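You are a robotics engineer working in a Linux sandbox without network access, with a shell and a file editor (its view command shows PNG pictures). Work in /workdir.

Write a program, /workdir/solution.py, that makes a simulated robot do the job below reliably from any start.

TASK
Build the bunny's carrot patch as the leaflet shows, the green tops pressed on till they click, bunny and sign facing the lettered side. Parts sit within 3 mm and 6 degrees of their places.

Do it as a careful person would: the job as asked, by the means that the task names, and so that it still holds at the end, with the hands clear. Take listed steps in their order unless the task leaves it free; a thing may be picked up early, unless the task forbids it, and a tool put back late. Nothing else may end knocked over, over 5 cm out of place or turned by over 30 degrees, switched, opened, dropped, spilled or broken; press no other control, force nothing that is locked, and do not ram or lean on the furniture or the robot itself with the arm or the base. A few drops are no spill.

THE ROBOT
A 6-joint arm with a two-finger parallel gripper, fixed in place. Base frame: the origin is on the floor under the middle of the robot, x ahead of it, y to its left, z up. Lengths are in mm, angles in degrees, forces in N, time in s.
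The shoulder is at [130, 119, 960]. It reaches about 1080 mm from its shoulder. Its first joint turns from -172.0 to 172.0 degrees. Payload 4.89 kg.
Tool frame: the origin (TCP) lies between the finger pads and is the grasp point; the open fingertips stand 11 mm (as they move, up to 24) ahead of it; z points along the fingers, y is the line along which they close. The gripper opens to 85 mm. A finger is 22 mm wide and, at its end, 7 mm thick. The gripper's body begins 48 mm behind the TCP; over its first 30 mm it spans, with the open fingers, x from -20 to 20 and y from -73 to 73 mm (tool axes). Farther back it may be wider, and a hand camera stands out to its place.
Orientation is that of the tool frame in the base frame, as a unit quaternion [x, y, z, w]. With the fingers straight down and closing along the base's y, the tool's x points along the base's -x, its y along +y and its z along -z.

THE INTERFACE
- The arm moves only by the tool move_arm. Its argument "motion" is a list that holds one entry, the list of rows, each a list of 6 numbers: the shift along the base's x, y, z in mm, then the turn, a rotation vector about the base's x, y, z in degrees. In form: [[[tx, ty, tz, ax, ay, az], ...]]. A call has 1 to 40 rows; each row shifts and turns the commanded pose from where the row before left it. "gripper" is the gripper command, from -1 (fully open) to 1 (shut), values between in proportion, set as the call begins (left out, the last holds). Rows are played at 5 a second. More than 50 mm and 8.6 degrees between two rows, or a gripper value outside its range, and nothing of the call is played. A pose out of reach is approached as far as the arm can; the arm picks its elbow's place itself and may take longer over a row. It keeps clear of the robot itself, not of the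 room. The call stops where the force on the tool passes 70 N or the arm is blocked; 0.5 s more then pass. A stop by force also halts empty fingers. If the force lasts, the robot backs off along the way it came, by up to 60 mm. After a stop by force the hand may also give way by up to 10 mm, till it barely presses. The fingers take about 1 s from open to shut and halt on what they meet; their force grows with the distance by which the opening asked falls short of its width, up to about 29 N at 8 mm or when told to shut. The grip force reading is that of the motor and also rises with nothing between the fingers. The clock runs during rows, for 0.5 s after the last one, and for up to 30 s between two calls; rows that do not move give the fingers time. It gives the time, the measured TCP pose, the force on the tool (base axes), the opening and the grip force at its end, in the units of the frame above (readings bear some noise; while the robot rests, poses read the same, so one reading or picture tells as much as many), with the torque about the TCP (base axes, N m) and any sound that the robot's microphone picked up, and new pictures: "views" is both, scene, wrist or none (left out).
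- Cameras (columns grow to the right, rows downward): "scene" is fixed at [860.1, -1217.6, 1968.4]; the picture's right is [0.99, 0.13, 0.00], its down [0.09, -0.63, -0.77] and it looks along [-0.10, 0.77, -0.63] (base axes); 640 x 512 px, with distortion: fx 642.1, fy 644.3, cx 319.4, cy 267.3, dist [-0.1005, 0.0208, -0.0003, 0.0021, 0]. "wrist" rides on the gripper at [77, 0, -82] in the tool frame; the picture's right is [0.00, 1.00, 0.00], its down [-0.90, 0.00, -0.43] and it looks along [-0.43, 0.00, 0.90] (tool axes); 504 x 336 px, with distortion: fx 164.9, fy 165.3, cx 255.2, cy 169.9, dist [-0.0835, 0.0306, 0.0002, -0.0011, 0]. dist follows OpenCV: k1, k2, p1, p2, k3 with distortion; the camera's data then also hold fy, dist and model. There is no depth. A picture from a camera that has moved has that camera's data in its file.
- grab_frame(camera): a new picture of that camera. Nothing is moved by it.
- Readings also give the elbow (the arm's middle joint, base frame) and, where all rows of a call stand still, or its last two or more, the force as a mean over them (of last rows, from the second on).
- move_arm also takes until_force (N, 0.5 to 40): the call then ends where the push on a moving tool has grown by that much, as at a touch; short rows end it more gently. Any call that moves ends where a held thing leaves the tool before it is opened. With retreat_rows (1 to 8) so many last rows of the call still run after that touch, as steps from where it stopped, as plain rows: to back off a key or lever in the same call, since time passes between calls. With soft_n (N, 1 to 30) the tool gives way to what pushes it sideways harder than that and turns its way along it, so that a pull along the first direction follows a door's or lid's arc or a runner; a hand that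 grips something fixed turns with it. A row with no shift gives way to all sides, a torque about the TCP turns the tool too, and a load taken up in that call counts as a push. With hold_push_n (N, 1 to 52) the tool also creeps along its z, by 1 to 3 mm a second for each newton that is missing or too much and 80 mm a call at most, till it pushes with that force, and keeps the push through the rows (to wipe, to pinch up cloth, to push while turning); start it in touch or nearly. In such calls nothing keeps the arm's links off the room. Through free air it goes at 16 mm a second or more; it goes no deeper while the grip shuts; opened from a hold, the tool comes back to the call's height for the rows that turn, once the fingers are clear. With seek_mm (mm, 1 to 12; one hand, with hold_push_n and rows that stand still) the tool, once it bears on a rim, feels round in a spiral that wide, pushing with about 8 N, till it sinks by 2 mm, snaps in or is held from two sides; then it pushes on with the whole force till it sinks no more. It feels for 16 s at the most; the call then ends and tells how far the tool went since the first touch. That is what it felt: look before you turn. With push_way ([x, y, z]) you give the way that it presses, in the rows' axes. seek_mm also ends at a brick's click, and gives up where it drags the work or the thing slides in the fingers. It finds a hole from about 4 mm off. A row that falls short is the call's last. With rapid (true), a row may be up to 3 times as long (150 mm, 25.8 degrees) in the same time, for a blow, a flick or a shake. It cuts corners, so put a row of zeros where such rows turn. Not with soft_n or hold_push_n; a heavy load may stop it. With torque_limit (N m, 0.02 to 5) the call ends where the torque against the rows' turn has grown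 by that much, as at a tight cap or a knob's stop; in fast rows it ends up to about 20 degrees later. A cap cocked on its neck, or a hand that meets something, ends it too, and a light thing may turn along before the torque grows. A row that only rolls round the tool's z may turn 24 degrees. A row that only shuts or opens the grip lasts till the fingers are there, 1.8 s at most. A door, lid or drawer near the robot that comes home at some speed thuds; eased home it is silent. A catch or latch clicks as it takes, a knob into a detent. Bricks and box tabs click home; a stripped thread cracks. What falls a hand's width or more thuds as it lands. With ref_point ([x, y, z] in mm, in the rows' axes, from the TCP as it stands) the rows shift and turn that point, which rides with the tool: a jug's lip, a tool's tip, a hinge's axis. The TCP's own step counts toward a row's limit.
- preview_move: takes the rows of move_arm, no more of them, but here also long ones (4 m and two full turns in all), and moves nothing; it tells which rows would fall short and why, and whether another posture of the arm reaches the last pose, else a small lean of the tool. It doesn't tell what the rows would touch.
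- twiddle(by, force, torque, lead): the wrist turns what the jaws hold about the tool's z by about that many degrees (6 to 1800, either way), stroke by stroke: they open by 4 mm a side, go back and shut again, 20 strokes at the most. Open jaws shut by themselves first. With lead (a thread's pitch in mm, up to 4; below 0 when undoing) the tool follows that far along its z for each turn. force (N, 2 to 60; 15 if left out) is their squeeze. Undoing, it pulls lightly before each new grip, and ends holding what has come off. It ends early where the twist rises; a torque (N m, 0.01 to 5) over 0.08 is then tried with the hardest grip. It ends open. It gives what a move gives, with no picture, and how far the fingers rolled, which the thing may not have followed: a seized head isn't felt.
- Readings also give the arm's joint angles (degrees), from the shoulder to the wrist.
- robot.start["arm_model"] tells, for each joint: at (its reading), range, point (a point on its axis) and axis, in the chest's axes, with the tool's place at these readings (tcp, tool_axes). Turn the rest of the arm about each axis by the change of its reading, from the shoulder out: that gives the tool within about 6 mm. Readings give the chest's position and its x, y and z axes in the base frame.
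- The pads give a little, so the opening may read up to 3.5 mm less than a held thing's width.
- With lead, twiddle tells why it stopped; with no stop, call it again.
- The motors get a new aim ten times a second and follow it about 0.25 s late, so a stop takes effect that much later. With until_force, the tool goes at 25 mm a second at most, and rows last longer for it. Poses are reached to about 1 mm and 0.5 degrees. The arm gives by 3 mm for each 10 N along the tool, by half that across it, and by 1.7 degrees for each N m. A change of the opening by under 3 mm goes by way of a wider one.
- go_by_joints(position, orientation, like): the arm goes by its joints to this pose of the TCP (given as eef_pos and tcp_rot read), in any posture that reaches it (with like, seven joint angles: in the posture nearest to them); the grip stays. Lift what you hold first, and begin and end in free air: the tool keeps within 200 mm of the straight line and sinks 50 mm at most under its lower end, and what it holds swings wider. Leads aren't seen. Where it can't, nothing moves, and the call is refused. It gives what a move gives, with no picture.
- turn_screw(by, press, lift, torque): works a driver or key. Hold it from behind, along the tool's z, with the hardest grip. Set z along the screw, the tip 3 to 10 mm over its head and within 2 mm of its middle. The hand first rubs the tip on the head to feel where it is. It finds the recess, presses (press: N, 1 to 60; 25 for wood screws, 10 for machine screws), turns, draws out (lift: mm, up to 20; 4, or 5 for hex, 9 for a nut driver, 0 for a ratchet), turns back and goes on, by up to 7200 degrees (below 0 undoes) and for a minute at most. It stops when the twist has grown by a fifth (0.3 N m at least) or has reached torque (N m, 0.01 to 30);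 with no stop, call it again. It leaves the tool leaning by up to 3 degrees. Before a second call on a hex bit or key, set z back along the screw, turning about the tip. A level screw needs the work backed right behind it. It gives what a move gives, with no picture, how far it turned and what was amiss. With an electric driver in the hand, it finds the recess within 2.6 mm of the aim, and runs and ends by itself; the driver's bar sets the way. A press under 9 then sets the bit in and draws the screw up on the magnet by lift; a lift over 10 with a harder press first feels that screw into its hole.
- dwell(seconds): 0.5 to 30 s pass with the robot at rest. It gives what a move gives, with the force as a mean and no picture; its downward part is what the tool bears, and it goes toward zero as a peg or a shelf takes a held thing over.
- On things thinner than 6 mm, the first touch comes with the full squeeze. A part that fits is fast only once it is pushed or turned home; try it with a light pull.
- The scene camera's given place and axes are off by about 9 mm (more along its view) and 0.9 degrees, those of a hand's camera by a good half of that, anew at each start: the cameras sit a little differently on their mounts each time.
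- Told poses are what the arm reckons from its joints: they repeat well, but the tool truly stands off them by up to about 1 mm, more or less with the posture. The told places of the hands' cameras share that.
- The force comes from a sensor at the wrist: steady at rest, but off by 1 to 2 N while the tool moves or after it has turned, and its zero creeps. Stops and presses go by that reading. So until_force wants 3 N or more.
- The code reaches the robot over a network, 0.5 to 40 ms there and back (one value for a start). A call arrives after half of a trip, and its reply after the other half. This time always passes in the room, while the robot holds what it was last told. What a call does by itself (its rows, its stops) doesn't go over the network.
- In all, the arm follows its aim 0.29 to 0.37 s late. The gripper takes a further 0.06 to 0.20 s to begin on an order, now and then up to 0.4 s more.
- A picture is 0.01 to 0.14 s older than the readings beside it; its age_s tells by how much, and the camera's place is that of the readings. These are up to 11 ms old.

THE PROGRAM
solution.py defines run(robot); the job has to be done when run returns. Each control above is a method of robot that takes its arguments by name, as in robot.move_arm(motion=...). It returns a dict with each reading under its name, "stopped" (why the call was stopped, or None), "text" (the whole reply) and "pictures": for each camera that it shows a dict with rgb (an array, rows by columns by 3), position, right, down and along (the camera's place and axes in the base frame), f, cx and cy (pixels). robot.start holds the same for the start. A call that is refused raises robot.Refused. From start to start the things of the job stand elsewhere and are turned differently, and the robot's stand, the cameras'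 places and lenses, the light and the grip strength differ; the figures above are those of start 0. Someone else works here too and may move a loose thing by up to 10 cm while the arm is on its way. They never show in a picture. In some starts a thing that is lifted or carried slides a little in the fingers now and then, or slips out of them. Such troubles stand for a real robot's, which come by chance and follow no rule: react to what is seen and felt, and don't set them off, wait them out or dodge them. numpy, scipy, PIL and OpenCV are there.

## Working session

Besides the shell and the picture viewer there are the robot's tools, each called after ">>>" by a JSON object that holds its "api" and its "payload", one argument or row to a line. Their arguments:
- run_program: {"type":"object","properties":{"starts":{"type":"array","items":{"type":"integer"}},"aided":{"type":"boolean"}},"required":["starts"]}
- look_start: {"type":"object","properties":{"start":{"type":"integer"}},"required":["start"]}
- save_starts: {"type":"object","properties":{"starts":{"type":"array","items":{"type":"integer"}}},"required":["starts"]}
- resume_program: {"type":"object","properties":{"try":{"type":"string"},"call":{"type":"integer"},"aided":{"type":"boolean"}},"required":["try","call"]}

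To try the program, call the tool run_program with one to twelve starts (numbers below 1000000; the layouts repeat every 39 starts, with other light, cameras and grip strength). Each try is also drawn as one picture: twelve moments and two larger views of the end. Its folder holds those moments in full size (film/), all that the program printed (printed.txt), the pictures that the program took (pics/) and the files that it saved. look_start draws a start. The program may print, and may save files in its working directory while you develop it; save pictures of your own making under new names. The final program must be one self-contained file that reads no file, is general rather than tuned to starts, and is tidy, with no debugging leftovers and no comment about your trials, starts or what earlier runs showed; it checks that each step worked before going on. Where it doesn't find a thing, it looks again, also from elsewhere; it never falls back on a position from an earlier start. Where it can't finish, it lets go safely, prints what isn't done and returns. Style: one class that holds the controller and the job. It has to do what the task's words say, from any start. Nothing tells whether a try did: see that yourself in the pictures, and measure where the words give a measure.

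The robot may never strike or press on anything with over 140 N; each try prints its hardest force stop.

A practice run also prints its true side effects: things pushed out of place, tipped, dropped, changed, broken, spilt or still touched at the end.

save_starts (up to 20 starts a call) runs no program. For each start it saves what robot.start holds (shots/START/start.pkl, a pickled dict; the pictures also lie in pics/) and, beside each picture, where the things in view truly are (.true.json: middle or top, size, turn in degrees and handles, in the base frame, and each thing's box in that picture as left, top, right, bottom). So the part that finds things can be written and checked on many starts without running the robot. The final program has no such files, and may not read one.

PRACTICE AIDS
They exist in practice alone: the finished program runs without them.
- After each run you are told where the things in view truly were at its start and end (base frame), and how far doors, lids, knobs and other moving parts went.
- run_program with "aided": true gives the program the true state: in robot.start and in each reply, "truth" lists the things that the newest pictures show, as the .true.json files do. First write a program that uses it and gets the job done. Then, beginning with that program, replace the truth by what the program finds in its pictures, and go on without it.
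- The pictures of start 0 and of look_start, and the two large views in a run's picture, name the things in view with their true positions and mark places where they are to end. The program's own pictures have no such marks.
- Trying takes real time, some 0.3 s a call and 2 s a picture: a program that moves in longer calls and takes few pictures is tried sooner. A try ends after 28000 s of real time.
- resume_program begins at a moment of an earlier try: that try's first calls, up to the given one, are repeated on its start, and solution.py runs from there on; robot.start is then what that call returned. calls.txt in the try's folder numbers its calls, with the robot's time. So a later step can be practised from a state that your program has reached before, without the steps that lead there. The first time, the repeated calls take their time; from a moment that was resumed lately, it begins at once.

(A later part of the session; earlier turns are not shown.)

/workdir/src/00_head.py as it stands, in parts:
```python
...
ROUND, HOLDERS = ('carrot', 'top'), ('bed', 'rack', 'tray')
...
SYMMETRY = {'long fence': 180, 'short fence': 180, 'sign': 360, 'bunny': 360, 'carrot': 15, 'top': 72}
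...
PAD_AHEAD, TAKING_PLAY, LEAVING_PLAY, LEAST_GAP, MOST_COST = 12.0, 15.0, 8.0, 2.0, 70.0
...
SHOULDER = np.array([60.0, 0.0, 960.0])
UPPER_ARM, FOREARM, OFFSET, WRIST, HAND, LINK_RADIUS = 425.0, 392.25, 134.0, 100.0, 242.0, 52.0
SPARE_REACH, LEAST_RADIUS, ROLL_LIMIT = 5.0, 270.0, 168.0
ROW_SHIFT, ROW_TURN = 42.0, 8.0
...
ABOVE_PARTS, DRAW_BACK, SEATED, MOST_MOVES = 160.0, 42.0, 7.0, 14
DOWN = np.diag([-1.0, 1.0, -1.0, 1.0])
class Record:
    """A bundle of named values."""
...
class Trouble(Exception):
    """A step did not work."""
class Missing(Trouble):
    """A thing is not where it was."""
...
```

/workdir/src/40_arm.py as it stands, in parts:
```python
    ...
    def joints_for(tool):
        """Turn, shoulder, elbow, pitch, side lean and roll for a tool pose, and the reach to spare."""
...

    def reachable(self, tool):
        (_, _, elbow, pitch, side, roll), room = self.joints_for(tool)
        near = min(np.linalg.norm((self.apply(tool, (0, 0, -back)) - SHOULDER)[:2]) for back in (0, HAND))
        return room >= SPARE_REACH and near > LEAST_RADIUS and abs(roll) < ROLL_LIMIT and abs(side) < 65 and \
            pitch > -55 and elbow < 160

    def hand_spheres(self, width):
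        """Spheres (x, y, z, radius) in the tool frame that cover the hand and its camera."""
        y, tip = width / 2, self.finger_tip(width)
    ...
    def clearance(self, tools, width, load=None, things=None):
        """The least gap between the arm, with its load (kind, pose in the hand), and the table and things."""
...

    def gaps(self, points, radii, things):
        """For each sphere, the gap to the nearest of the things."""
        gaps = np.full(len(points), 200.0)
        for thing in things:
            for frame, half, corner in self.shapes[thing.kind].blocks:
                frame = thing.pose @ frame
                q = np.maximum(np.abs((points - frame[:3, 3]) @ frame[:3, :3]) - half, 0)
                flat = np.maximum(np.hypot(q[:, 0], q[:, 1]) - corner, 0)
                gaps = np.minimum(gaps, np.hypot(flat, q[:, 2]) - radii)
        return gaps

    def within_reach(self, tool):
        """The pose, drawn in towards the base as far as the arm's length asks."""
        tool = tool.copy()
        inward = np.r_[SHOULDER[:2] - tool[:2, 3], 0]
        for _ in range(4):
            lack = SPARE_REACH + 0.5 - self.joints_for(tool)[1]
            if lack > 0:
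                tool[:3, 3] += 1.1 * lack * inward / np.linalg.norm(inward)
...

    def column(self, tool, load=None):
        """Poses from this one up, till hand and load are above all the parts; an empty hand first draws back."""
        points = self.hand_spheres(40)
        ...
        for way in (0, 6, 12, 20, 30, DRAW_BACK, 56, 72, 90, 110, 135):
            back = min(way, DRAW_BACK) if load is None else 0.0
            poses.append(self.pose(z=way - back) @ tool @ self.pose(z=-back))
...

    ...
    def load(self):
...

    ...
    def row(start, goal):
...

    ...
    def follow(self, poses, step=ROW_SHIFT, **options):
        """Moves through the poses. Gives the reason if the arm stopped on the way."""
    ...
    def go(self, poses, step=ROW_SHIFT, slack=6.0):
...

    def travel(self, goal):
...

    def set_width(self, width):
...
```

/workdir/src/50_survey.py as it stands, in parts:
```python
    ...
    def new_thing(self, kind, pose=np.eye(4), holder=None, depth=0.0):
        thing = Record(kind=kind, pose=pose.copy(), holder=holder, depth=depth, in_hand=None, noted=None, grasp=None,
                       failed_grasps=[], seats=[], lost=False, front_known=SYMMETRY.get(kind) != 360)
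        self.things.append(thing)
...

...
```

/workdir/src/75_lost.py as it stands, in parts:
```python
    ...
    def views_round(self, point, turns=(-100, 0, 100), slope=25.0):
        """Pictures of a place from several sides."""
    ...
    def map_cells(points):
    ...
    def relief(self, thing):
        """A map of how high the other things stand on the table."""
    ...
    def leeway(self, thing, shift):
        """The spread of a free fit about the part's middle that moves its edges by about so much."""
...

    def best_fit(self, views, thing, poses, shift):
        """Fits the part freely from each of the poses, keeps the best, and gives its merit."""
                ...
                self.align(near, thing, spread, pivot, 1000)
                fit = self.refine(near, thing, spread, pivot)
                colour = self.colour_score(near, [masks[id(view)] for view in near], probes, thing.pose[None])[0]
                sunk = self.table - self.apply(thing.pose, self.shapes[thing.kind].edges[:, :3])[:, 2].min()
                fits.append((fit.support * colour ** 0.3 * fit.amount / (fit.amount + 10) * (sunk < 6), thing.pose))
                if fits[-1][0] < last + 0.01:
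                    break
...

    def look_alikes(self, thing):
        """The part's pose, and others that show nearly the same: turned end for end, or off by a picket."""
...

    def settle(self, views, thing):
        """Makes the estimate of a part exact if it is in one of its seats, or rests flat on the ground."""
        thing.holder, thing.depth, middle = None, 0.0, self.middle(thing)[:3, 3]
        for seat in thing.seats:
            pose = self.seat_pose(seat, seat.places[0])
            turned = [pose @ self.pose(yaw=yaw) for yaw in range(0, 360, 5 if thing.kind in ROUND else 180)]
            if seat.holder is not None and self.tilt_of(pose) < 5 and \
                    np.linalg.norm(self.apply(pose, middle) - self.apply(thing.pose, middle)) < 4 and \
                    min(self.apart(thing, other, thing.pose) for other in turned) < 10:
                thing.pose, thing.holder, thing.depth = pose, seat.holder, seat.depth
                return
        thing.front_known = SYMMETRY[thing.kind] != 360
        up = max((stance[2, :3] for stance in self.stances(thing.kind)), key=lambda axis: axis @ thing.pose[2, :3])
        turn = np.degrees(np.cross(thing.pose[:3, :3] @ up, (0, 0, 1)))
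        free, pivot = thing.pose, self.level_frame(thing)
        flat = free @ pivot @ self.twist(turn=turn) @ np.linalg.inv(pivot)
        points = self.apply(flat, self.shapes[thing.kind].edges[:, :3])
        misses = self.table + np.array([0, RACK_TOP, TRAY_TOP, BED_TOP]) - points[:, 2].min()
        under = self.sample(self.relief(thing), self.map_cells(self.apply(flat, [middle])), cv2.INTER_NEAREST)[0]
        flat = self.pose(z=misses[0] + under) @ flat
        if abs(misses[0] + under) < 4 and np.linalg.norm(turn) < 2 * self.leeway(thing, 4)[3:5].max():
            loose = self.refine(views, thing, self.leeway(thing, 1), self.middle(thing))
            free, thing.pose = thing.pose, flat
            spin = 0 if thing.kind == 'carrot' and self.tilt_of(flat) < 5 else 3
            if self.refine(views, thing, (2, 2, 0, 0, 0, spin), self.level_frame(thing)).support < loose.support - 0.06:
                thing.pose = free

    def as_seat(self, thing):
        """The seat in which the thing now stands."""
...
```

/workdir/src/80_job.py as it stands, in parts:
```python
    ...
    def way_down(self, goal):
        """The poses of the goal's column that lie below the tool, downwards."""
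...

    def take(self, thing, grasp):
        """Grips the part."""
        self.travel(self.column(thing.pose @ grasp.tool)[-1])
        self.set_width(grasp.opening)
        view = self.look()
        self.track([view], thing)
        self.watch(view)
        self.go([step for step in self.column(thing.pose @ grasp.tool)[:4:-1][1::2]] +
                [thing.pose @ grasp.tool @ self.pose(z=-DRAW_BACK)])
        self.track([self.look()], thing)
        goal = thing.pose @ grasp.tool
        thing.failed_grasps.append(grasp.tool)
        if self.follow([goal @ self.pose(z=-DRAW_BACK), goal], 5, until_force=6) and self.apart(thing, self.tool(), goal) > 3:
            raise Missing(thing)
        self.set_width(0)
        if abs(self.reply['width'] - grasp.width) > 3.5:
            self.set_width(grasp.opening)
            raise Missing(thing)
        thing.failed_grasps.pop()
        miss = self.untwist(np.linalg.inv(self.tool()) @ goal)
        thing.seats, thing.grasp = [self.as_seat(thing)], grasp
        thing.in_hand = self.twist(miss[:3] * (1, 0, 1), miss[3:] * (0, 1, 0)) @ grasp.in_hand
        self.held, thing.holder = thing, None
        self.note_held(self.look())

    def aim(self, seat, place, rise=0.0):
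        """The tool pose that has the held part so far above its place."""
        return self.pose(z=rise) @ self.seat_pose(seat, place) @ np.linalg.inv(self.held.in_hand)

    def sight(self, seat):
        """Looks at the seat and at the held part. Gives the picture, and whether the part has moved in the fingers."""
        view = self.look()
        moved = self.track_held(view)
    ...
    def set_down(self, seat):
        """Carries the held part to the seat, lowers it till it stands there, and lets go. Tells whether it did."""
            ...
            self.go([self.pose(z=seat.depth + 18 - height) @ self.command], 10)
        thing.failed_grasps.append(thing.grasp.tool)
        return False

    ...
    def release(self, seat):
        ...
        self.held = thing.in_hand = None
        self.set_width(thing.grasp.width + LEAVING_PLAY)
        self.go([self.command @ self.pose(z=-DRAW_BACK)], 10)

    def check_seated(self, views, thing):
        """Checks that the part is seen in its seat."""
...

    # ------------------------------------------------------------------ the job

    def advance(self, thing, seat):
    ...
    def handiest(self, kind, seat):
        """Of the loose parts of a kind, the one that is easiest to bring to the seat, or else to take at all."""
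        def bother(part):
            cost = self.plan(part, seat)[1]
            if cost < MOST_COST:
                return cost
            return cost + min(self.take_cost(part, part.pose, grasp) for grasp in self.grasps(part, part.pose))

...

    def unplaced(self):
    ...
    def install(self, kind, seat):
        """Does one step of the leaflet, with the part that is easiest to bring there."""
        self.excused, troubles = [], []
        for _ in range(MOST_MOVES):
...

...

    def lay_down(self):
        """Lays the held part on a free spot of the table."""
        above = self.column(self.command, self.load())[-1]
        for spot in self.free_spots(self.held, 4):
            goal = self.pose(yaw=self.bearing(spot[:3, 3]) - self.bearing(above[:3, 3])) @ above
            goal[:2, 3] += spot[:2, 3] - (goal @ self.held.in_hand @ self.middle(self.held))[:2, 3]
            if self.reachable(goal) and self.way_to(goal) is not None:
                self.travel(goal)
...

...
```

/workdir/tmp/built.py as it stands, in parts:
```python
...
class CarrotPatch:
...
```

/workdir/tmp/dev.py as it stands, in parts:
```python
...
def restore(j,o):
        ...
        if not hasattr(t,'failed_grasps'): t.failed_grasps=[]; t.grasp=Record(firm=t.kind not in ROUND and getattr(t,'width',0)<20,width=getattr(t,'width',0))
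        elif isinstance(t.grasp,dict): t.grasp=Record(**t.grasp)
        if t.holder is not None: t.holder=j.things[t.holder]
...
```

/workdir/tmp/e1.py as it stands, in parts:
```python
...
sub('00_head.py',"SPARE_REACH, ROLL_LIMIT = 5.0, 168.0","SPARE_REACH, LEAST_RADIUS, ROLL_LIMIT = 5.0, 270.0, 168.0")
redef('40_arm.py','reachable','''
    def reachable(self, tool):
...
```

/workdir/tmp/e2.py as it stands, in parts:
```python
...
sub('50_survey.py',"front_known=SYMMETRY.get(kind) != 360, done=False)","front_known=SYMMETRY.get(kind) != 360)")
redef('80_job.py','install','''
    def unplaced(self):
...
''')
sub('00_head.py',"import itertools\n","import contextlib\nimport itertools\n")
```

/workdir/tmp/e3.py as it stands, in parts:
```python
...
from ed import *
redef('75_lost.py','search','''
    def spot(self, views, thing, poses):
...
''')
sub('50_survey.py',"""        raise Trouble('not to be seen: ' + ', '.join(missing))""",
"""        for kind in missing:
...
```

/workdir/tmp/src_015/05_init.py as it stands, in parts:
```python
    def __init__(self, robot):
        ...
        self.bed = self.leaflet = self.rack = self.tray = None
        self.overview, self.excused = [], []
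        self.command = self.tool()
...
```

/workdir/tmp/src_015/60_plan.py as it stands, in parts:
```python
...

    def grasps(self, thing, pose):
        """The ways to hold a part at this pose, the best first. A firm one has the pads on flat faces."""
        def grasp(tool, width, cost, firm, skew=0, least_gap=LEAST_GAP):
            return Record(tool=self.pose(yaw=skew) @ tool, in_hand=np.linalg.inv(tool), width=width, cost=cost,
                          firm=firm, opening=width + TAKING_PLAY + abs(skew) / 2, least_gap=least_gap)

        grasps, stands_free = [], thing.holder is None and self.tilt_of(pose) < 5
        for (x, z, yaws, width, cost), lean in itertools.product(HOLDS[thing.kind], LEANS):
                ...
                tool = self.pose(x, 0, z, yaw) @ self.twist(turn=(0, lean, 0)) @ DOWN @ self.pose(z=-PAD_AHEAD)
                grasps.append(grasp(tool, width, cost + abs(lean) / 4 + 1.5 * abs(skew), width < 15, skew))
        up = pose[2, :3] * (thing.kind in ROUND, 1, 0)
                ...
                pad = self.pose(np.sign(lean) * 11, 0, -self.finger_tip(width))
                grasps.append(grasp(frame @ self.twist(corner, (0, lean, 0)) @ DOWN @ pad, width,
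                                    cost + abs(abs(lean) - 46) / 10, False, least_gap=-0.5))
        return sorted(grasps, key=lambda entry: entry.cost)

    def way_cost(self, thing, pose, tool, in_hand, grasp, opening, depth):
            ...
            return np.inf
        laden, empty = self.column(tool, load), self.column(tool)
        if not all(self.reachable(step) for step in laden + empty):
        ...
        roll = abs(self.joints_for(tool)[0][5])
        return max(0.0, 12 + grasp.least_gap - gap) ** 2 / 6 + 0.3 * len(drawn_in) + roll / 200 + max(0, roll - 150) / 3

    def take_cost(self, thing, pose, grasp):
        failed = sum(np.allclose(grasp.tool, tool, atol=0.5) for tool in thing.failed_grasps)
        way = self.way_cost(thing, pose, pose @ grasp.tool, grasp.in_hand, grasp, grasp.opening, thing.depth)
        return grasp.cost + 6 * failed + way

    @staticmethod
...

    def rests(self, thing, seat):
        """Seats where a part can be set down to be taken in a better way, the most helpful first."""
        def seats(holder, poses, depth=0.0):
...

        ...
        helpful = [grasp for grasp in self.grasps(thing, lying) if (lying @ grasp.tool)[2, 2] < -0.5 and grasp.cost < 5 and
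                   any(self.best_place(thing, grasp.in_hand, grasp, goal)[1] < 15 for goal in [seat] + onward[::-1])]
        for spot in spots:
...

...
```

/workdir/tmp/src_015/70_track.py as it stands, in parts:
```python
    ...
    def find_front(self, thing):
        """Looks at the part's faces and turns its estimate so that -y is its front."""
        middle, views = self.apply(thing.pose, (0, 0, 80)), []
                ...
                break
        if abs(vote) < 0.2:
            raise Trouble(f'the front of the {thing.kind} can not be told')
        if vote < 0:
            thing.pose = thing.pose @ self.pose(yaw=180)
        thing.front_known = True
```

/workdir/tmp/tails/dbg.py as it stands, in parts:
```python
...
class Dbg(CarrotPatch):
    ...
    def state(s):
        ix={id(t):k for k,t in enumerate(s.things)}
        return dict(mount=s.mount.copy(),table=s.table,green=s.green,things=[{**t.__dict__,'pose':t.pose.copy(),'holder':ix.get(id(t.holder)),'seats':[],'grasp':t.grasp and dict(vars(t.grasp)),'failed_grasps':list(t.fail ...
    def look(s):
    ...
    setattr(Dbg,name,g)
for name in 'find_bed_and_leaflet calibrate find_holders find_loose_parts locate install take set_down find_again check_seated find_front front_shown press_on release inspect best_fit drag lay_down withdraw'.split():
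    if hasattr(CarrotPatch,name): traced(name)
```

View /workdir/tmp/a.png

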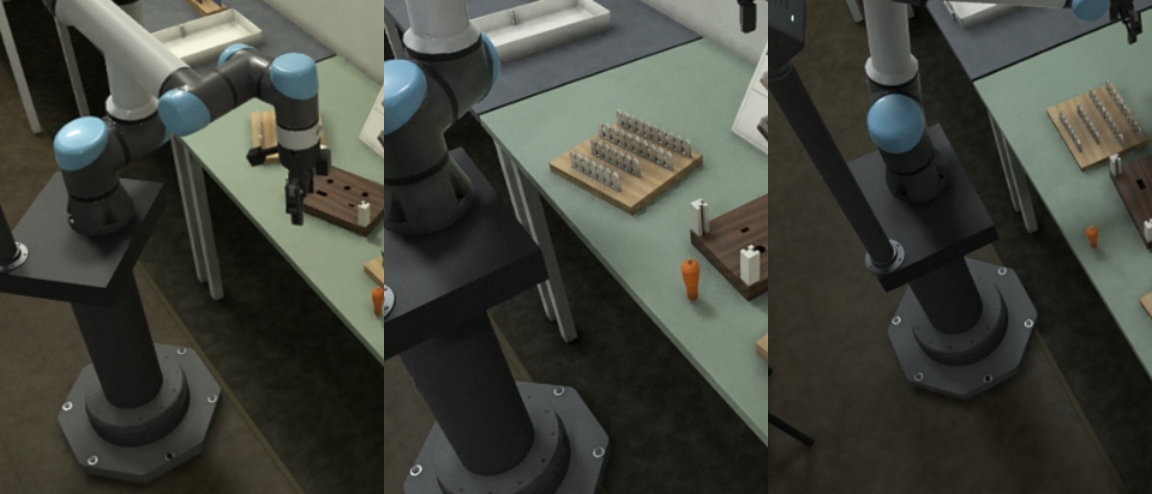

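```bash
cd /workdir; p(){ echo "== $1 $2"; python3 tmp/lg.py 017_start$1 $2 $3 '^held|^lower|> take' | sed 's/before.*after//' | cut -c1-120; }; p 1 845 885;  p 1 985 1020; p 4 186 215; p 7 140 170; p 4 345 368; p 1 195 208
```

```text
== 1 845
c849 held long fence 335 d [0.1 0 0 0 0 -0.1]  vs [-0.4 0.5 0] yaw 145.1 tilt 89.8/90
c851 held long fence 336 d [0 0.1 0 0 0 0]  vs [0 -0.2 0.1] yaw 159.9 tilt 89.9/90
c853 lower long fence [0 0] short 0 False 16.4
c855 held long fence 337 d [0 0 0 0 0 0]  vs [0.1 -0.2 -0.3] yaw 157.7 tilt 89.9/90
c857 lower long fence [0 0] short 0 False 15.7
c859 held long fence 338 d [0 0 0 0 0 0]  vs [-0.1 0.5 -0.4] yaw 153.9 tilt 89.9/90
c861 lower long fence [1.2 0.1] short 0 False 15.4
c863 held long fence 339 d [0 0 0 0 0 0]  vs [0.2 0 -0.5] yaw -141.3 tilt 90.1/90
c865 lower long fence [-1.2 -0.1] short 0 False 14.5
c867 held long fence 340 d [0 0 0 0 0 0]  vs [-0.1 0.1 -0.6] yaw 108.8 tilt 90.0/90
c869 lower long fence [-0.1 1.] short 0 False 15.1
c871 held long fence 341 d [0 0 0 0 0 0]  vs [0.6 -0.1 -0.1] yaw -128.3 tilt 90.1/90
c873 lower long fence [0.1 -1.] short 0 False 14.6
c876 held long fence 342 d [-0.1 0.3 0 0 0.1 0.3]  vs [0.1 0.1 -0.1] yaw -29.8 tilt 90.1/90
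c878 held long fence 343 d [0.1 -0.2 0 0 -0.1 -0.3]  vs [0.1 0.4 -0.1] yaw 98.8 tilt 90.0/90
c880 lower long fence [0 0] short 0 False 14.5
c882 held long fence 344 d [0 0 0 0 0 0]  vs [0 0.6 0.3] yaw 110.2 tilt 90.0/90
c884 lower long fence [0 0] short 0 False 16.2
== 1 985
c991 held long fence 380 MOVED d [-2.2 0 -3.4 -0.1 0 0]  vs [0.1 -0.3 5.6] yaw 0.3 tilt 0.4/179
c993 held long fence 381 d [-0.1 0 -0.1 0 0 0]  vs [-0.4 -0.4 5.7] yaw 0.2 tilt 0.4/179
c995 held long fence 382 d [0.1 0 0 0 0 0]  vs [-0.7 -0.3 5.8] yaw 0.1 tilt 0.2/180
c998 lower long fence [0 0] short 0 True 22.4
c1000 held long fence 383 d [0.1 0 0.1 0 0 0]  vs [-0.2 0.4 5.6] yaw 0.1 tilt 0.2/180
c1003 lower long fence [0 0] short 0 True 22.6
c1005 held long fence 384 d [0 0 0 0 0 0]  vs [-0.3 0.2 6.] yaw 0.1 tilt 0.2/180
c1007 lower long fence [0.1 1.2] short 0 True 60.9
c1009 held long fence 385 d [0.1 0 0 0 -0.3 0]  vs [-0.2 -0.3 5.7] yaw 0.1 tilt 0.4/180
c1011 lower long fence [-0.1 -1.2] short 0 True 59.3
c1013 held long fence 386 d [-0.1 0 -0.1 0 0 0]  vs [-0.3 0.1 5.5] yaw 0.1 tilt 0.5/179
c1015 lower long fence [-1. 0.1] short 0 True 60.3
c1017 held long fence 387 d [-0.1 0 -0.1 0 0 0]  vs [-0.3 -0.1 5.] yaw 0.1 tilt 0.2/180
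c1019 lower long fence [1. -0.1] short 0 True 59.7
== 4 186
c192 held bunny 80 d [0.2 -0.5 0.3 -0.2 -0.1 0.1]  vs [0.8 -0.2 -1.5] yaw -0.0 tilt 0.1/1
c194 held bunny 81 d [-0.3 0.5 0.2 0.4 0.1 0.1]  vs [-0.8 0.2 -1.] yaw 0.0 tilt 0.4/1
c196 lower bunny [0 0] short 0 True 21.7
c198 held bunny 82 d [-0.1 -0.1 0 0 0.1 0.1]  vs [-0.2 -0.2 -0.8] yaw 0.1 tilt 0.2/2
c200 lower bunny [0 0] short 0 True 21.7
c202 held bunny 83 d [0.1 -0.1 0 0 0 0.1]  vs [0 -0.4 -1.7] yaw 0.1 tilt 0.2/2
c204 lower bunny [0.5 1.1] short 0 True -0.2
c207 > take carrot
== 7 140
c145 held sign 56 d [0.9 0 -0.3 0 -0.2 -0.1]  vs [0.1 0.1 -1.] yaw -0.0 tilt 0.2/0
c147 held sign 57 d [0.4 0 0 0 -0.3 0]  vs [0.5 0.1 -1.6] yaw 0.4 tilt 0.4/0
c149 lower sign [0 0] short 0 True 21.0
c151 held sign 58 d [-0.1 0 0 0 0 0]  vs [0.2 0.5 -2.] yaw 0.4 tilt 0.1/1
c153 lower sign [0 0] short 0 True 20.8
c155 held sign 59 d [0 0 0 0 0 0]  vs [0.2 -0.2 -1.5] yaw 0.4 tilt 0.1/1
c157 lower sign [1.2 -0.2] short 0 True -0.9
c162 > take bunny
== 4 345
c355 held carrot 145 MOVED d [4.4 0.9 -2.9 1.1 -4.3 -1.2]  vs [1.1 0.8 -1.1] yaw -153.3 tilt 4.6/1
c357 held carrot 146 d [-0.2 -0.1 0 0 0.2 0]  vs [0.5 0.7 -0.4] yaw -152.8 tilt 0.3/5
c359 held carrot 147 d [-0.3 0.4 0.2 0.4 0.2 0]  vs [0.3 1.1 -1.4] yaw -152.9 tilt 0.5/5
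c361 lower carrot [0 0] short 0 True 21.2
c363 held carrot 148 d [-0.2 0.1 0 0.1 0.2 0]  vs [0.5 1.5 -1.] yaw -152.9 tilt 0.2/5
c365 lower carrot [0 0] short 0 True 21.0
c367 held carrot 149 d [-0.9 -0.1 0 0 0.7 0]  vs [0.9 0.3 -0.8] yaw -152.9 tilt 0.9/5
== 1 195
c202 held bunny 79 d [-0.2 0 0 0 0.1 0]  vs [0.5 0.5 0.2] yaw -0.0 tilt 0.1/0
c204 held bunny 80 d [-0.4 0 0.1 0 0.2 0]  vs [0.8 0.9 0.1] yaw -0.1 tilt 0.2/0
c206 lower bunny [0 0] short 0 True 22.2
c208 held bunny 81 d [0.1 0 0 0 -0.1 0]  vs [0.4 1.2 -0.4] yaw -0.1 tilt 0.1/0
```

```bash
cd /workdir
cat > tmp/e4.py <<'EOF'
import sys; sys.path.insert(0,'/workdir/tmp')
from ed import *
# ---- arm
redef('40_arm.py','reachable','''
    def reachable(self, tool):
        """Whether the arm takes this pose with its joints in range and clear of its own stand."""
        (turn, _, elbow, pitch, side, roll), room = self.joints_for(tool)
        near = min(np.linalg.norm((self.apply(tool, (0, 0, -back)) - SHOULDER)[:2]) for back in (0, HAND))
        return room >= SPARE_REACH and near > LEAST_RADIUS and pitch > -55 and \\
            bool(np.all(np.abs([turn, elbow, side, roll]) < (98, 150, 65, 168)))
''')
sub('00_head.py',"SPARE_REACH, LEAST_RADIUS, ROLL_LIMIT = 5.0, 270.0, 168.0","SPARE_REACH, LEAST_RADIUS = 5.0, 270.0")
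redef('40_arm.py','gaps','''
    def gaps(self, points, radii, things):
        """For each sphere, the gap to the nearest of the things; below 0 where it is inside."""
        gaps = np.full(len(points), 200.0)
        for thing in things:
            for block in self.shapes[thing.kind].blocks:
                gaps = np.minimum(gaps, self.block_gaps(points, thing.pose, block) - radii)
        return gaps

    @staticmethod
    def block_gaps(points, pose, block):
        def distance(a, b):
            return np.hypot(np.maximum(a, 0), np.maximum(b, 0)) + np.minimum(np.maximum(a, b), 0)

        frame, half, corner = pose @ block[0], *block[1:]
        x, y, z = (np.abs((points - frame[:3, 3]) @ frame[:3, :3]) - half).T
        return distance(distance(x, y) - corner, z)
''')
sub('40_arm.py','''    def column(self, tool, load=None):
        """Poses from this one up, till hand and load are above all the parts; an empty hand first draws back."""''',
'''    def drawn_back(self, tool):
        return self.within_reach(tool @ self.pose(z=-DRAW_BACK))

    def column(self, tool, load=None, draw_back=0.0):
        """Poses from this one up, till hand and load are above all the parts; the hand first draws back so far."""''')
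sub('40_arm.py',"back = min(way, DRAW_BACK) if load is None else 0.0","back = min(way, draw_back)")
# ---- plan
sub('60_plan.py','''        def grasp(tool, width, cost, firm, skew=0, least_gap=LEAST_GAP):
            return Record(tool=self.pose(yaw=skew) @ tool, in_hand=np.linalg.inv(tool), width=width, cost=cost,
                          firm=firm, opening=width + TAKING_PLAY + abs(skew) / 2, least_gap=least_gap)

''','')
sub('60_plan.py','''    def grasps(self, thing, pose):
        """The ways to hold a part at this pose, the best first. A firm one has the pads on flat faces."""''',
'''    def new_grasp(self, tool, width, cost, firm=False, skew=0, least_gap=LEAST_GAP, play=TAKING_PLAY, slack=3.5):
        """A tool pose in the part's frame. A firm grasp has the pads on flat faces; a skewed one turns the part."""
        return Record(tool=self.pose(yaw=skew) @ tool, in_hand=np.linalg.inv(tool), width=width, cost=cost, firm=firm,
                      opening=width + play + abs(skew) / 2, least_gap=least_gap, slack=slack)

    def grasps(self, thing, pose):
        """The ways to hold a part at this pose, the best first."""''')
sub('60_plan.py',"grasps.append(grasp(tool, width,","grasps.append(self.new_grasp(tool, width,")
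sub('60_plan.py','''                grasps.append(grasp(frame @ self.twist(corner, (0, lean, 0)) @ DOWN @ pad, width,
                                    cost + abs(abs(lean) - 46) / 10, False, least_gap=-0.5))''',
'''                grasps.append(self.new_grasp(frame @ self.twist(corner, (0, lean, 0)) @ DOWN @ pad, width,
                                             cost + abs(abs(lean) - 46) / 10, least_gap=-0.5))''')
sub('60_plan.py',"laden, empty = self.column(tool, load), self.column(tool)","laden, empty = self.column(tool, load), self.column(tool, None, DRAW_BACK)")
sub('60_plan.py',"""        return max(0.0, 12 + grasp.least_gap - gap) ** 2 / 6 + 0.3 * len(drawn_in) + roll / 200 + max(0, roll - 150) / 3
""","""        tried = sum(np.linalg.norm(self.row(tool, failed) / np.repeat((12, 20), 3)) < 1 for failed in self.failed_poses)
        return max(0.0, 12 + grasp.least_gap - gap) ** 2 / 6 + 0.3 * len(drawn_in) + roll / 200 + \\
            max(0, roll - 150) / 3 + 14 * tried
""")
redef('60_plan.py','take_cost','''
    def take_cost(self, thing, pose, grasp):
        tool = pose @ grasp.tool
        return grasp.cost + self.way_cost(thing, pose, tool, grasp.in_hand, grasp, grasp.opening, thing.depth)
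''')
sub('50_survey.py',"failed_grasps=[], ","")
sub('05_init.py',"self.overview, self.excused = [], []","self.overview, self.excused, self.failed_poses = [], [], []")
redef('60_plan.py','free_spots','''
    def bare(self, thing, spots):
        """Which of the spots have the table's green all round them in the overview, wide enough for the part."""
        poses = np.array([self.pose(*spot) for spot in spots])
        masks = [self.open_area(view, self.others(thing)) for view in self.overview]
        ring = self.lathe(((25, 0), (45 + 0.7 * self.shapes[thing.kind].high[0], 0)), 8)
        green = np.min([self.colour_score(self.overview, masks, [('table', 1.0, points)], poses)
                        for points in ring.reshape(2, 8, 3).transpose(1, 0, 2)], 0)
        return green > 0.55 * green.max()

    def free_spots(self, thing, count):
        """Places on the bare table, well within reach, with the most room round them."""
        spots = self.grid(range(150, 900, 25), range(-850, 851, 25), (self.table,))
        radius = np.linalg.norm(spots[:, :2] - SHOULDER[:2], axis=1)
        spots = spots[(radius > 380) & (radius < 820)]
        room = self.gaps(spots + (0, 0, 10), 0, self.others(thing))
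        way = np.linalg.norm(spots - self.bed.pose[:3, 3], axis=1) + np.linalg.norm(spots - thing.pose[:3, 3], axis=1)
        merit = np.where(self.bare(thing, spots) & (room > 40), np.minimum(room, 110) - 0.1 * way, -np.inf)
        chosen = []
        while len(chosen) < count and np.isfinite(merit.max()):
            chosen.append(spots[np.argmax(merit)])
            merit[np.linalg.norm(spots - chosen[-1], axis=1) < 100] = -np.inf
        return [self.pose(*spot) for spot in chosen]
''')
sub('60_plan.py','''    def rests(self, thing, seat):
        """Seats where a part can be set down to be taken in a better way, the most helpful first."""''','''    def rests(self, thing, goals):
        """Seats where a part can be set down to be taken in a better way for its goals, the most helpful first."""''')
sub('60_plan.py',"for goal in [seat] + onward[::-1])]","for goal in goals + onward[::-1])]")
# ---- tracking
sub('70_track.py','''        """Looks at the part's faces and turns its estimate so that -y is its front."""''','''        """Looks at the part's faces and, if they tell, turns its estimate so that -y is its front."""''')
sub('70_track.py','''        if abs(vote) < 0.2:
            raise Trouble(f'the front of the {thing.kind} can not be told')
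        if vote < 0:
            thing.pose = thing.pose @ self.pose(yaw=180)
        thing.front_known = True''','''        if vote < 0:
            thing.pose = thing.pose @ self.pose(yaw=180)
        thing.front_known = abs(vote) > 0.2''')
# ---- lost
sub('75_lost.py','''                sunk = self.table - self.apply(thing.pose, self.shapes[thing.kind].edges[:, :3])[:, 2].min()
                fits.append((fit.support * colour ** 0.3 * fit.amount / (fit.amount + 10) * (sunk < 6), thing.pose))
''','''                merit = fit.support * colour ** 0.3 * fit.amount / (fit.amount + 10) * (self.sinking(thing) < 4)
                fits.append((merit, thing.pose))
''')
sub('75_lost.py','''                fit = self.refine(near, thing, spread, pivot)
                colour =''','''                fit = self.refine(near, thing, spread, pivot)
                if self.sinking(thing) > 1:
                    thing.pose = self.pose(z=self.sinking(thing)) @ thing.pose
                    fit = self.refine(near, thing, (2, 2, 0, 0, 0, 2), self.level_frame(thing))
                colour =''')
sub('75_lost.py','''    def best_fit(self''','''    def sinking(self, thing):
        """How deep the part's estimate lies in the table or in a holder. One that stands may be in a hole."""
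        points, fence = self.apply(thing.pose, self.shapes[thing.kind].edges[:, :3]), 'fence' in thing.kind
        stands = abs(thing.pose[2, 1]) < 0.25 if fence else thing.pose[2, 2] > 0.95
        gaps = [self.block_gaps(points, holder.pose, self.shapes[holder.kind].blocks[0])
                for holder in (self.bed, self.rack, self.tray) if not stands or fence != (holder is self.rack)]
        return -np.min(gaps + [points[:, 2] - self.table])

    def best_fit(self''')
redef('75_lost.py','settle','''
    def settle(self, views, thing):
        """Makes the estimate of a part exact if it is in one of its seats, or rests flat on the ground."""
        thing.holder, thing.depth, middle = None, 0.0, self.middle(thing)[:3, 3]
        for seat in thing.seats:
            pose = self.seat_pose(seat, seat.places[0])
            turned = self.turns(pose, 5 if thing.kind in ROUND else 180)
            if seat.holder is not None and self.tilt_of(pose) < 5 and \\
                    np.linalg.norm(self.apply(pose, middle) - self.apply(thing.pose, middle)) < 4 and \\
                    min(self.apart(thing, other, thing.pose) for other in turned) < 10:
                thing.pose, thing.holder, thing.depth = pose, seat.holder, seat.depth
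                return
        up = max((stance[2, :3] for stance in self.stances(thing.kind)), key=lambda axis: axis @ thing.pose[2, :3])
        turn = np.degrees(np.cross(thing.pose[:3, :3] @ up, (0, 0, 1)))
        free, pivot = thing.pose, self.level_frame(thing)
        flat = free @ pivot @ self.twist(turn=turn) @ np.linalg.inv(pivot)
        under = self.sample(self.relief(thing), self.map_cells(self.apply(flat, [middle])), cv2.INTER_NEAREST)[0]
        rise = self.table + under - self.apply(flat, self.shapes[thing.kind].edges[:, :3])[:, 2].min()
        if abs(rise) < 4 and np.linalg.norm(turn) < 2 * self.leeway(thing, 4)[3:5].max():
            loose = self.refine(views, thing, (1, 1, 0.2, 0.5, 0.5, 1), pivot)
            thing.pose = self.pose(z=rise) @ flat
            spin = 0 if thing.kind == 'carrot' and self.tilt_of(flat) < 5 else 3
            if self.refine(views, thing, (2, 2, 0, 0, 0, spin), self.level_frame(thing)).support < loose.support - 0.06:
                thing.pose = free
''')
redef('75_lost.py','spot','''
    def examine(self, views, thing, poses):
        """Looks at the part from close by, adds the pictures to the views, and tells whether it has one of the poses."""
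        close = self.views_round((thing.pose @ self.middle(thing))[:3, 3], (-140, -50, 50, 140), 20)
        views += close
        if self.best_fit(close, thing, poses, 3) < 0.3:
            return False
        self.settle(close, thing)
        return True

    def spot(self, views, thing, poses):
        """Tries the poses on the pictures, looks closely at the best, and tells whether the part is there."""
        if self.best_fit(views, thing, poses, 4) < 0.15:
            return False
        self.best_fit(views, thing, self.look_alikes(thing), 4)
        if not self.examine(views, thing, self.look_alikes(thing)):
            return False
        if thing.holder is None:
            thing.front_known = SYMMETRY[thing.kind] != 360
        return True
''')
# ---- job
redef('80_job.py','take','''
    def take(self, thing, grasp):
        """Grips the part."""
        self.travel(self.column(thing.pose @ grasp.tool, None, DRAW_BACK)[-1])
        self.set_width(grasp.opening)
        view = self.look()
        self.track([view], thing)
        self.watch(view)
        goal = thing.pose @ grasp.tool
        self.failed_poses.append(goal)
        self.go(self.column(goal, None, DRAW_BACK)[:4:-1][1::2] + [self.drawn_back(goal)])
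        self.track([self.look()], thing)
        goal = thing.pose @ grasp.tool
        self.follow([self.drawn_back(goal), goal], 5, until_force=6)
        miss = self.untwist(np.linalg.inv(self.tool()) @ goal)
        if np.linalg.norm(miss[:3]) < 3:
            self.set_width(0)
        if abs(self.reply['width'] - grasp.width) > grasp.slack or np.linalg.norm(miss[:3]) >= 3:
            self.back_off(grasp.opening)
            raise Missing(thing)
        self.failed_poses.pop()
        miss = self.untwist(np.linalg.inv(self.tool()) @ goal)
        thing.seats, thing.grasp = [self.as_seat(thing)], grasp
        thing.in_hand = self.twist(miss[:3] * (1, 0, 1), miss[3:] * (0, 1, 0)) @ grasp.in_hand
        self.held, thing.holder = thing, None
        self.note_held(self.look())

    def back_off(self, width):
        """Opens the fingers so wide and draws them back."""
        self.set_width(width)
        self.go([self.drawn_back(self.command)], 10)
''')
sub('80_job.py',"""        thing.failed_grasps.append(thing.grasp.tool)
        return False""","""        self.failed_poses.append(self.aim(seat, place))
        return False""")
sub('80_job.py',"""        self.set_width(thing.grasp.width + LEAVING_PLAY)
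        self.go([self.command @ self.pose(z=-DRAW_BACK)], 10)""","""        self.back_off(thing.grasp.width + LEAVING_PLAY)""")
redef('80_job.py','lay_down','')
redef('80_job.py','advance','''
    def carry(self, thing, seat):
        """Takes the part, unless it is held, and sets it on the seat. Tells whether that could be done."""
        if self.held is None:
            grasp = self.plan(thing, seat)[0]
            if grasp is None:
                return False
            self.take(thing, grasp)
        return self.set_down(seat)

    def rest(self, thing, goals):
        """Sets the part down where it is easier to take. Tells whether that could be done."""
        if not any(self.carry(thing, rest) for rest in self.rests(thing, goals)):
            return False
        thing.lost, expected = True, thing.pose
        if self.examine([], thing, [expected]) and self.apart(thing, expected, thing.pose) < 12:
            thing.lost = False
        else:
            thing.pose = expected
        return True

    def blockers(self, thing, seat):
        """The loose parts without which this one could go straight to its seat."""
        for other in [other for other in self.unplaced() if other.holder is None and other is not thing]:
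            self.things.remove(other)
            free = self.plan(thing, seat)[0] is not None
            self.things.append(other)
            if free:
                yield other

    def advance(self, thing, seat):
        """Brings the part to its seat, or else does the next best thing to help it there."""
        if self.held is None and not thing.front_known:
            self.find_front(thing)
        if thing.front_known and self.carry(thing, seat):
            self.check_seated([self.look()], thing)
        elif not self.rest(thing, [seat]):
            blocker = next(self.blockers(thing, seat), None) if self.held is None and thing.front_known else None
            if blocker is None or not self.rest(blocker, []):
                self.dislodge(thing if blocker is None or self.tilt_of(thing.pose) > 45 else blocker)
''')
sub('80_job.py','''            cost = self.plan(part, seat)[1]
            if cost < MOST_COST:''','''            if self.gaps(self.apply(part.pose, self.shapes[part.kind].edges[:, :3]) - (0, 0, 8), 0, [self.bed]).min() < -4:
                return -1.0
            cost = self.plan(part, seat)[1]
            if cost < MOST_COST:''')
sub('80_job.py','''the one that is easiest to bring to the seat, or else to take at all."""''','''one that has fallen on the bed, or else the one that is easiest to bring."""''')
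sub('80_job.py',"self.excused, troubles = [], []","self.excused, self.failed_poses, troubles = [], [], []")
EOF
python3 tmp/e4.py
cat > src/85_free.py <<'EOF'

    # ------------------------------------------------------------------ freeing a part that lies awkwardly

    def pinches(self, thing, count=4000):
        """Random grasps, as deep as the ground allows, whose pads meet the part on two opposite sides."""
        edges = self.shapes[thing.kind].edges
        points, heights = self.apply(thing.pose, edges[::len(edges) // 500 + 1, :3]), self.relief(thing)
        angles = self.random.uniform((0, -24, -62), (360, 24, 62), (count, 3))
        turns = Rotation.from_euler('ZXY', angles, degrees=True).as_matrix() @ DOWN[:3, :3]
        for turn, anchor, depth in zip(turns, self.random.choice(points, count), self.random.uniform(4, 30, count)):
            x, y, z = ((points - anchor) @ turn).T
            near = (np.abs(x) < 11) & (z < depth)
            tips = anchor + self.grid((-11, 11), (y[near].min() - 11, y[near].max() + 11), (depth,)) @ turn.T
            ground = self.table + self.sample(heights, self.map_cells(tips), cv2.INTER_NEAREST)
            depth -= max(0.0, np.max(ground + 0.5 - tips[:, 2])) / -turn[2, 2]
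            between, beside = (np.abs(x) < 11) & (z < depth - 1.5), (np.abs(x) < 15) & (z < depth + 2.5)
            if between.sum() < 4 or z[np.abs(x) < 24].min() < depth - 50:
                continue
            low, high = y[between].min(), y[between].max()
            first, second = (np.c_[x, z][between & (np.abs(y - end) < 0.6)] for end in (low, high))
            askew = np.linalg.norm(first[:, None] - second, axis=2).min() / max(high - low, 1)
            swell = max(low - y[beside].min(), y[beside].max() - high)
            if 5 < high - low < 70 and askew < 0.35 and swell < 1.2:
                tool = np.eye(4)
                tool[:3] = np.c_[turn, anchor + turn @ (0, (low + high) / 2, depth - self.finger_tip(high - low))]
                lever = np.linalg.norm(anchor - points.mean(0))
                yield self.new_grasp(np.linalg.inv(thing.pose) @ tool, high - low, 40 * askew + 5 * swell + lever / 10,
                                     least_gap=-0.5, play=7, slack=3 + (high - low) / 4)

    def best_pinch(self, thing):
        for _ in range(8):
            costs = [(self.take_cost(thing, thing.pose, grasp), grasp) for grasp in self.pinches(thing)]
            cost, grasp = min(costs, key=lambda entry: entry[0], default=(np.inf, None))
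            if cost < MOST_COST:
                return grasp
        return None

    def lay_down(self):
        """Lowers the held part, tilted as it is, on a free spot of the table till it touches, and lets go."""
        thing, options = self.held, []
        tool = self.command
        points = np.vstack([self.apply(tool @ thing.in_hand, self.shapes[thing.kind].edges[:, :3]),
                            self.apply(tool, self.hand_spheres(thing.grasp.opening)[:, :3]) - (0, 0, 3)])
        centre = (tool @ thing.in_hand @ self.middle(thing))[:2, 3]
        for spot in self.free_spots(thing, 4):
            for place in self.turns(spot, 30):
                goal = place @ self.pose(*-centre, -points[:, 2].min()) @ tool
                pose = goal @ thing.in_hand
                cost = self.way_cost(thing, pose, goal, thing.in_hand, thing.grasp, thing.grasp.opening, 0)
                options.append((cost + 30 * (not self.has_room(thing, pose)), goal))
        cost, goal = min(options, key=lambda entry: entry[0], default=(np.inf, None))
        if cost == np.inf:
            raise Trouble(f'there is no room to lay the {thing.kind} down')
        self.travel(self.column(goal, self.load())[-1])
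        if not self.follow(self.way_down(self.pose(z=25) @ goal), until_force=6):
            self.follow([self.pose(z=-3) @ goal], 3, until_force=4)
        self.release(self.new_seat(None, [self.command @ thing.in_hand]))

    def slides(self, thing):
        """Shifts that take a lying part, past what stands round it, to where it has more room; the best first."""
        edges, heights = self.shapes[thing.kind].edges, self.relief(thing)
        points = self.apply(thing.pose, edges[::len(edges) // 200 + 1, :3])
        room = 2 * cv2.distanceTransform((heights == 0).astype(np.uint8), cv2.DIST_L2, 3) - \
            2 * cv2.distanceTransform((heights > 0).astype(np.uint8), cv2.DIST_L2, 3)
        walls = self.table + cv2.erode(heights, np.ones((4, 4), np.uint8))
        shifts = self.lathe([(length, 0) for length in (25, 45, 70, 100, 140)], 24)
        ends = shifts + np.r_[points.mean(0)[:2], self.table]
        merits = []
        for shift, end, bare in zip(shifts, ends, self.bare(thing, ends)):
            way = points + np.linspace(0, 1, 15)[:, None, None] * shift
            blocked = np.any(self.sample(walls, self.map_cells(way), cv2.INTER_NEAREST) > way[..., 2] + 4, 1)
            gap = min(self.sample(room, self.map_cells(way[-1])).min(), self.gaps(way[-1], 0, [self.leaflet]).min())
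            far = max(0.0, np.linalg.norm((end - SHOULDER)[:2]) - 850)
            merits.append(min(gap, 28) - np.linalg.norm(shift) / 25 - far / 10 - 15 * (not bare) - 12 * blocked[1:].sum())
        return shifts[np.argsort(merits)[::-1][:12]]

    def plan_drag(self, thing):
        """A tool pose with the shut fingertips on the part, and a shift along which the hand stays clear."""
        shape, others = self.shapes[thing.kind], self.others(thing)
        points = self.apply(thing.pose, shape.edges[:, :3])
        along = np.diag(shape.high - shape.low)[np.argmax(shape.high - shape.low)]
        for shift, part in itertools.product(self.slides(thing), (0, 0.25, -0.25)):
            anchor = self.apply(thing.pose @ self.middle(thing), part * along)
            near = np.linalg.norm(points[:, :2] - anchor[:2], axis=1)
            anchor[2] = points[near < near.min() + 7, 2].max()
            for lean in (0, 15, -15, 30, -30, 45, -45):
                options = []
                for turned in self.turns(self.pose(*anchor), 15):
                    tool = turned @ self.twist(turn=(0, lean, 0)) @ DOWN @ \
                        self.pose(np.sign(lean) * 11, 0, -self.finger_tip(0))
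                    way = [self.pose(*step) @ tool for step in np.linspace((0, 0, -1), shift + (0, 0, -1), 8)]
                    if self.reachable(way[0]) and self.reachable(way[-1]):
                        way += self.column(way[0]) + self.column(way[-1])
                        if all(self.reachable(step) for step in way):
                            options.append((self.clearance(way, 0, None, others), tool))
                gap, tool = max(options, key=lambda entry: entry[0], default=(0, None))
                if gap > 3:
                    return tool, shift
        raise Trouble(f'the fingers can not get at the {thing.kind}')

    def drag(self, thing):
        """Presses the shut fingertips on the part and slides it out."""
        tool, shift = self.plan_drag(thing)
        self.travel(self.column(tool)[-1])
        self.set_width(0)
        self.watch(self.look())
        if not self.follow(self.way_down(self.pose(z=15) @ tool), until_force=6):
            self.follow([self.pose(z=-8) @ tool], 2, until_force=4)
            count = int(np.linalg.norm(shift) / 6) + 1
            self.play([np.zeros(6)] * 3 + [np.r_[shift / count, 0, 0, 0]] * count, hold_push_n=5, push_way=[0, 0, -1])
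            thing.pose = self.pose(*(self.tool() - tool)[:2, 3]) @ thing.pose
        self.go([self.pose(z=30) @ self.command], 10)

    def dislodge(self, thing):
        """Brings a part that no planned grasp can handle out into the open, pinched any way or dragged."""
        if self.held is None:
            grasp = self.best_pinch(thing)
            if grasp is not None:
                self.take(thing, grasp)
        thing.lost = True
        if self.held is not None:
            self.lay_down()
        elif thing.holder is None:
            self.drag(thing)
        else:
            raise Trouble(f'the fingers can not get at the {thing.kind}')
EOF
python3 - <<'EOF'
import re
s=open('/workdir/src/80_job.py').read()
k=s.index('\n    # ------------------------------------------------------------------ the job')
open('/workdir/src/80_job.py','w').write(s[:k]); open('/workdir/src/90_job.py','w').write(s[k:])
EOF
mv src/80_job.py src/80_handle.py
sed -i "s/,'failed_grasps':list(t.failed_grasps)//; s/release inspect best_fit drag lay_down withdraw/release inspect best_fit drag lay_down withdraw dislodge/" tmp/tails/dbg.py
sed -i "s/        if not hasattr(t,'failed_grasps'): t.failed_grasps=\[\]; t.grasp=.*/        pass/; s/        elif isinstance(t.grasp,dict)/        if isinstance(t.grasp,dict)/" tmp/dev.py
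cat > tmp/t44.py <<'EOF'
from dev import *
import time
CASES=[('017_start23',76,'bunny'),('017_start1',296,'carrot'),('017_start5',153,'long fence'),('017_start11',49,'short fence'),('017_start12',178,'top'),('017_start30',130,'top'),('017_start30',155,'long fence'),('017_start4',110,'sign'),('017_start11',61,'sign'),('017_start7',98,'carrot'),('017_start23',168,'top')]
def case(run,n,kind):
    j,S=load(run); n=min(n,len(S)-1); restore(j,S[n]); j.overview=[view(j,o) for o in S[:13]]; j.reply=S[n]; j.command=j.tool()
    t=max([t for t in j.things if t.kind==kind],key=lambda t:j.tilt_of(t.pose)); return j,S,t
if __name__=='__main__':
  for k in map(int,sys.argv[1:]):
    j,S,t=case(*CASES[k]); t0=time.time()
    reg=min(j.take_cost(t,t.pose,g) for g in j.grasps(t,t.pose))
    npin=len(list(j.pinches(t))); t1=time.time(); g=j.best_pinch(t)
    print(k,CASES[k],(t.pose@j.middle(t))[:3,3].round(),f'regular {reg:.0f} pinches {npin} {t1-t0:.0f}s',g and (round(j.take_cost(t,t.pose,g)),round(g.width),g.tool[:3,3].round(),(t.pose@g.tool)[2,:3].round(2)),f'{time.time()-t1:.0f}s',end=' ')
    t1=time.time()
    try: tool,sh=j.plan_drag(t); print('drag',sh.round(),tool[:3,3].round(),tool[2,2].round(2),f'{time.time()-t1:.0f}s',flush=True)
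    except Trouble as e: print('no drag',f'{time.time()-t1:.0f}s',flush=True)
EOF
cd tmp; (python3 t44.py 0 1 2 3 4 > o1.txt 2>&1 &); python3 t44.py 5 6 7 8 9 10; sleep 20; cat o1.txt
```

```text
5 ('017_start30', 130, 'top') [540. -24. 794.] regular inf pinches 249 0s (33, 16, array([-7., 28., 43.]), array([ 0.86, -0.05, -0.52])) 3s drag [26. 97.  0.] [544. -22. 844.] -0.97 1s
6 ('017_start30', 155, 'long fence') [710. 353. 755.] regular inf pinches 28 0s (23, 52, array([ 33., -18.,  18.]), array([ 0.73, -0.36, -0.58])) 0s drag [49. 49.  0.] [710. 353. 786.] -1.0 1s
7 ('017_start4', 110, 'sign') [ 625. -611.  782.] regular 18 pinches 95 0s (5, 32, array([ 35.,  -2., 115.]), array([ 0.08, -0.26, -0.96])) 1s drag [100.   0.   0.] [ 625. -611.  815.] -1.0 1s
8 ('017_start11', 61, 'sign') [ 474. -453.  773.] regular 21 pinches 223 1s (12, 58, array([  1., -16., 133.]), array([ 0.21,  0.08, -0.97])) 2s drag [-140.    0.    0.] [ 474. -453.  801.] -1.0 1s
9 ('017_start7', 98, 'carrot') [ 526. -515.  751.] regular inf pinches 150 1s (15, 27, array([-7., 21., 63.]), array([ 0.4 , -0.29, -0.87])) 1s drag [-12.  43.   0.] [ 526. -515.  788.] -1.0 1s
10 ('017_start23', 168, 'top') [ 597. -613.  749.] regular inf pinches 209 0s (13, 15, array([-14., -26.,  46.]), array([-0.02, -0.35, -0.94])) 1s drag [ 0. 25.  0.] [ 597. -613.  783.] -1.0 1s
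0 ('017_start23', 76, 'bunny') [ 738. -775.  747.] regular inf pinches 251 0s None 2s drag [22. 12.  0.] [ 709. -792.  780.] -0.87 1s
1 ('017_start1', 296, 'carrot') [ 582. -408.  778.] regular inf pinches 264 1s (29, 27, array([20., -9., 70.]), array([ 0.2 , -0.03, -0.98])) 1s drag [-100.    0.    0.] [ 582. -408.  815.] -1.0 1s
2 ('017_start5', 153, 'long fence') [ 481. -258.  743.] regular inf pinches 13 0s None 1s drag [-6. 24.  0.] [ 481. -258.  769.] -1.0 1s
3 ('017_start11', 49, 'short fence') [ 518. -229.  768.] regular 3 pinches 249 0s (6, 53, array([-11.,  13.,  26.]), array([-0.19, -0.03, -0.98])) 1s drag [70.  0.  0.] [ 518. -229.  796.] -1.0 1s
```

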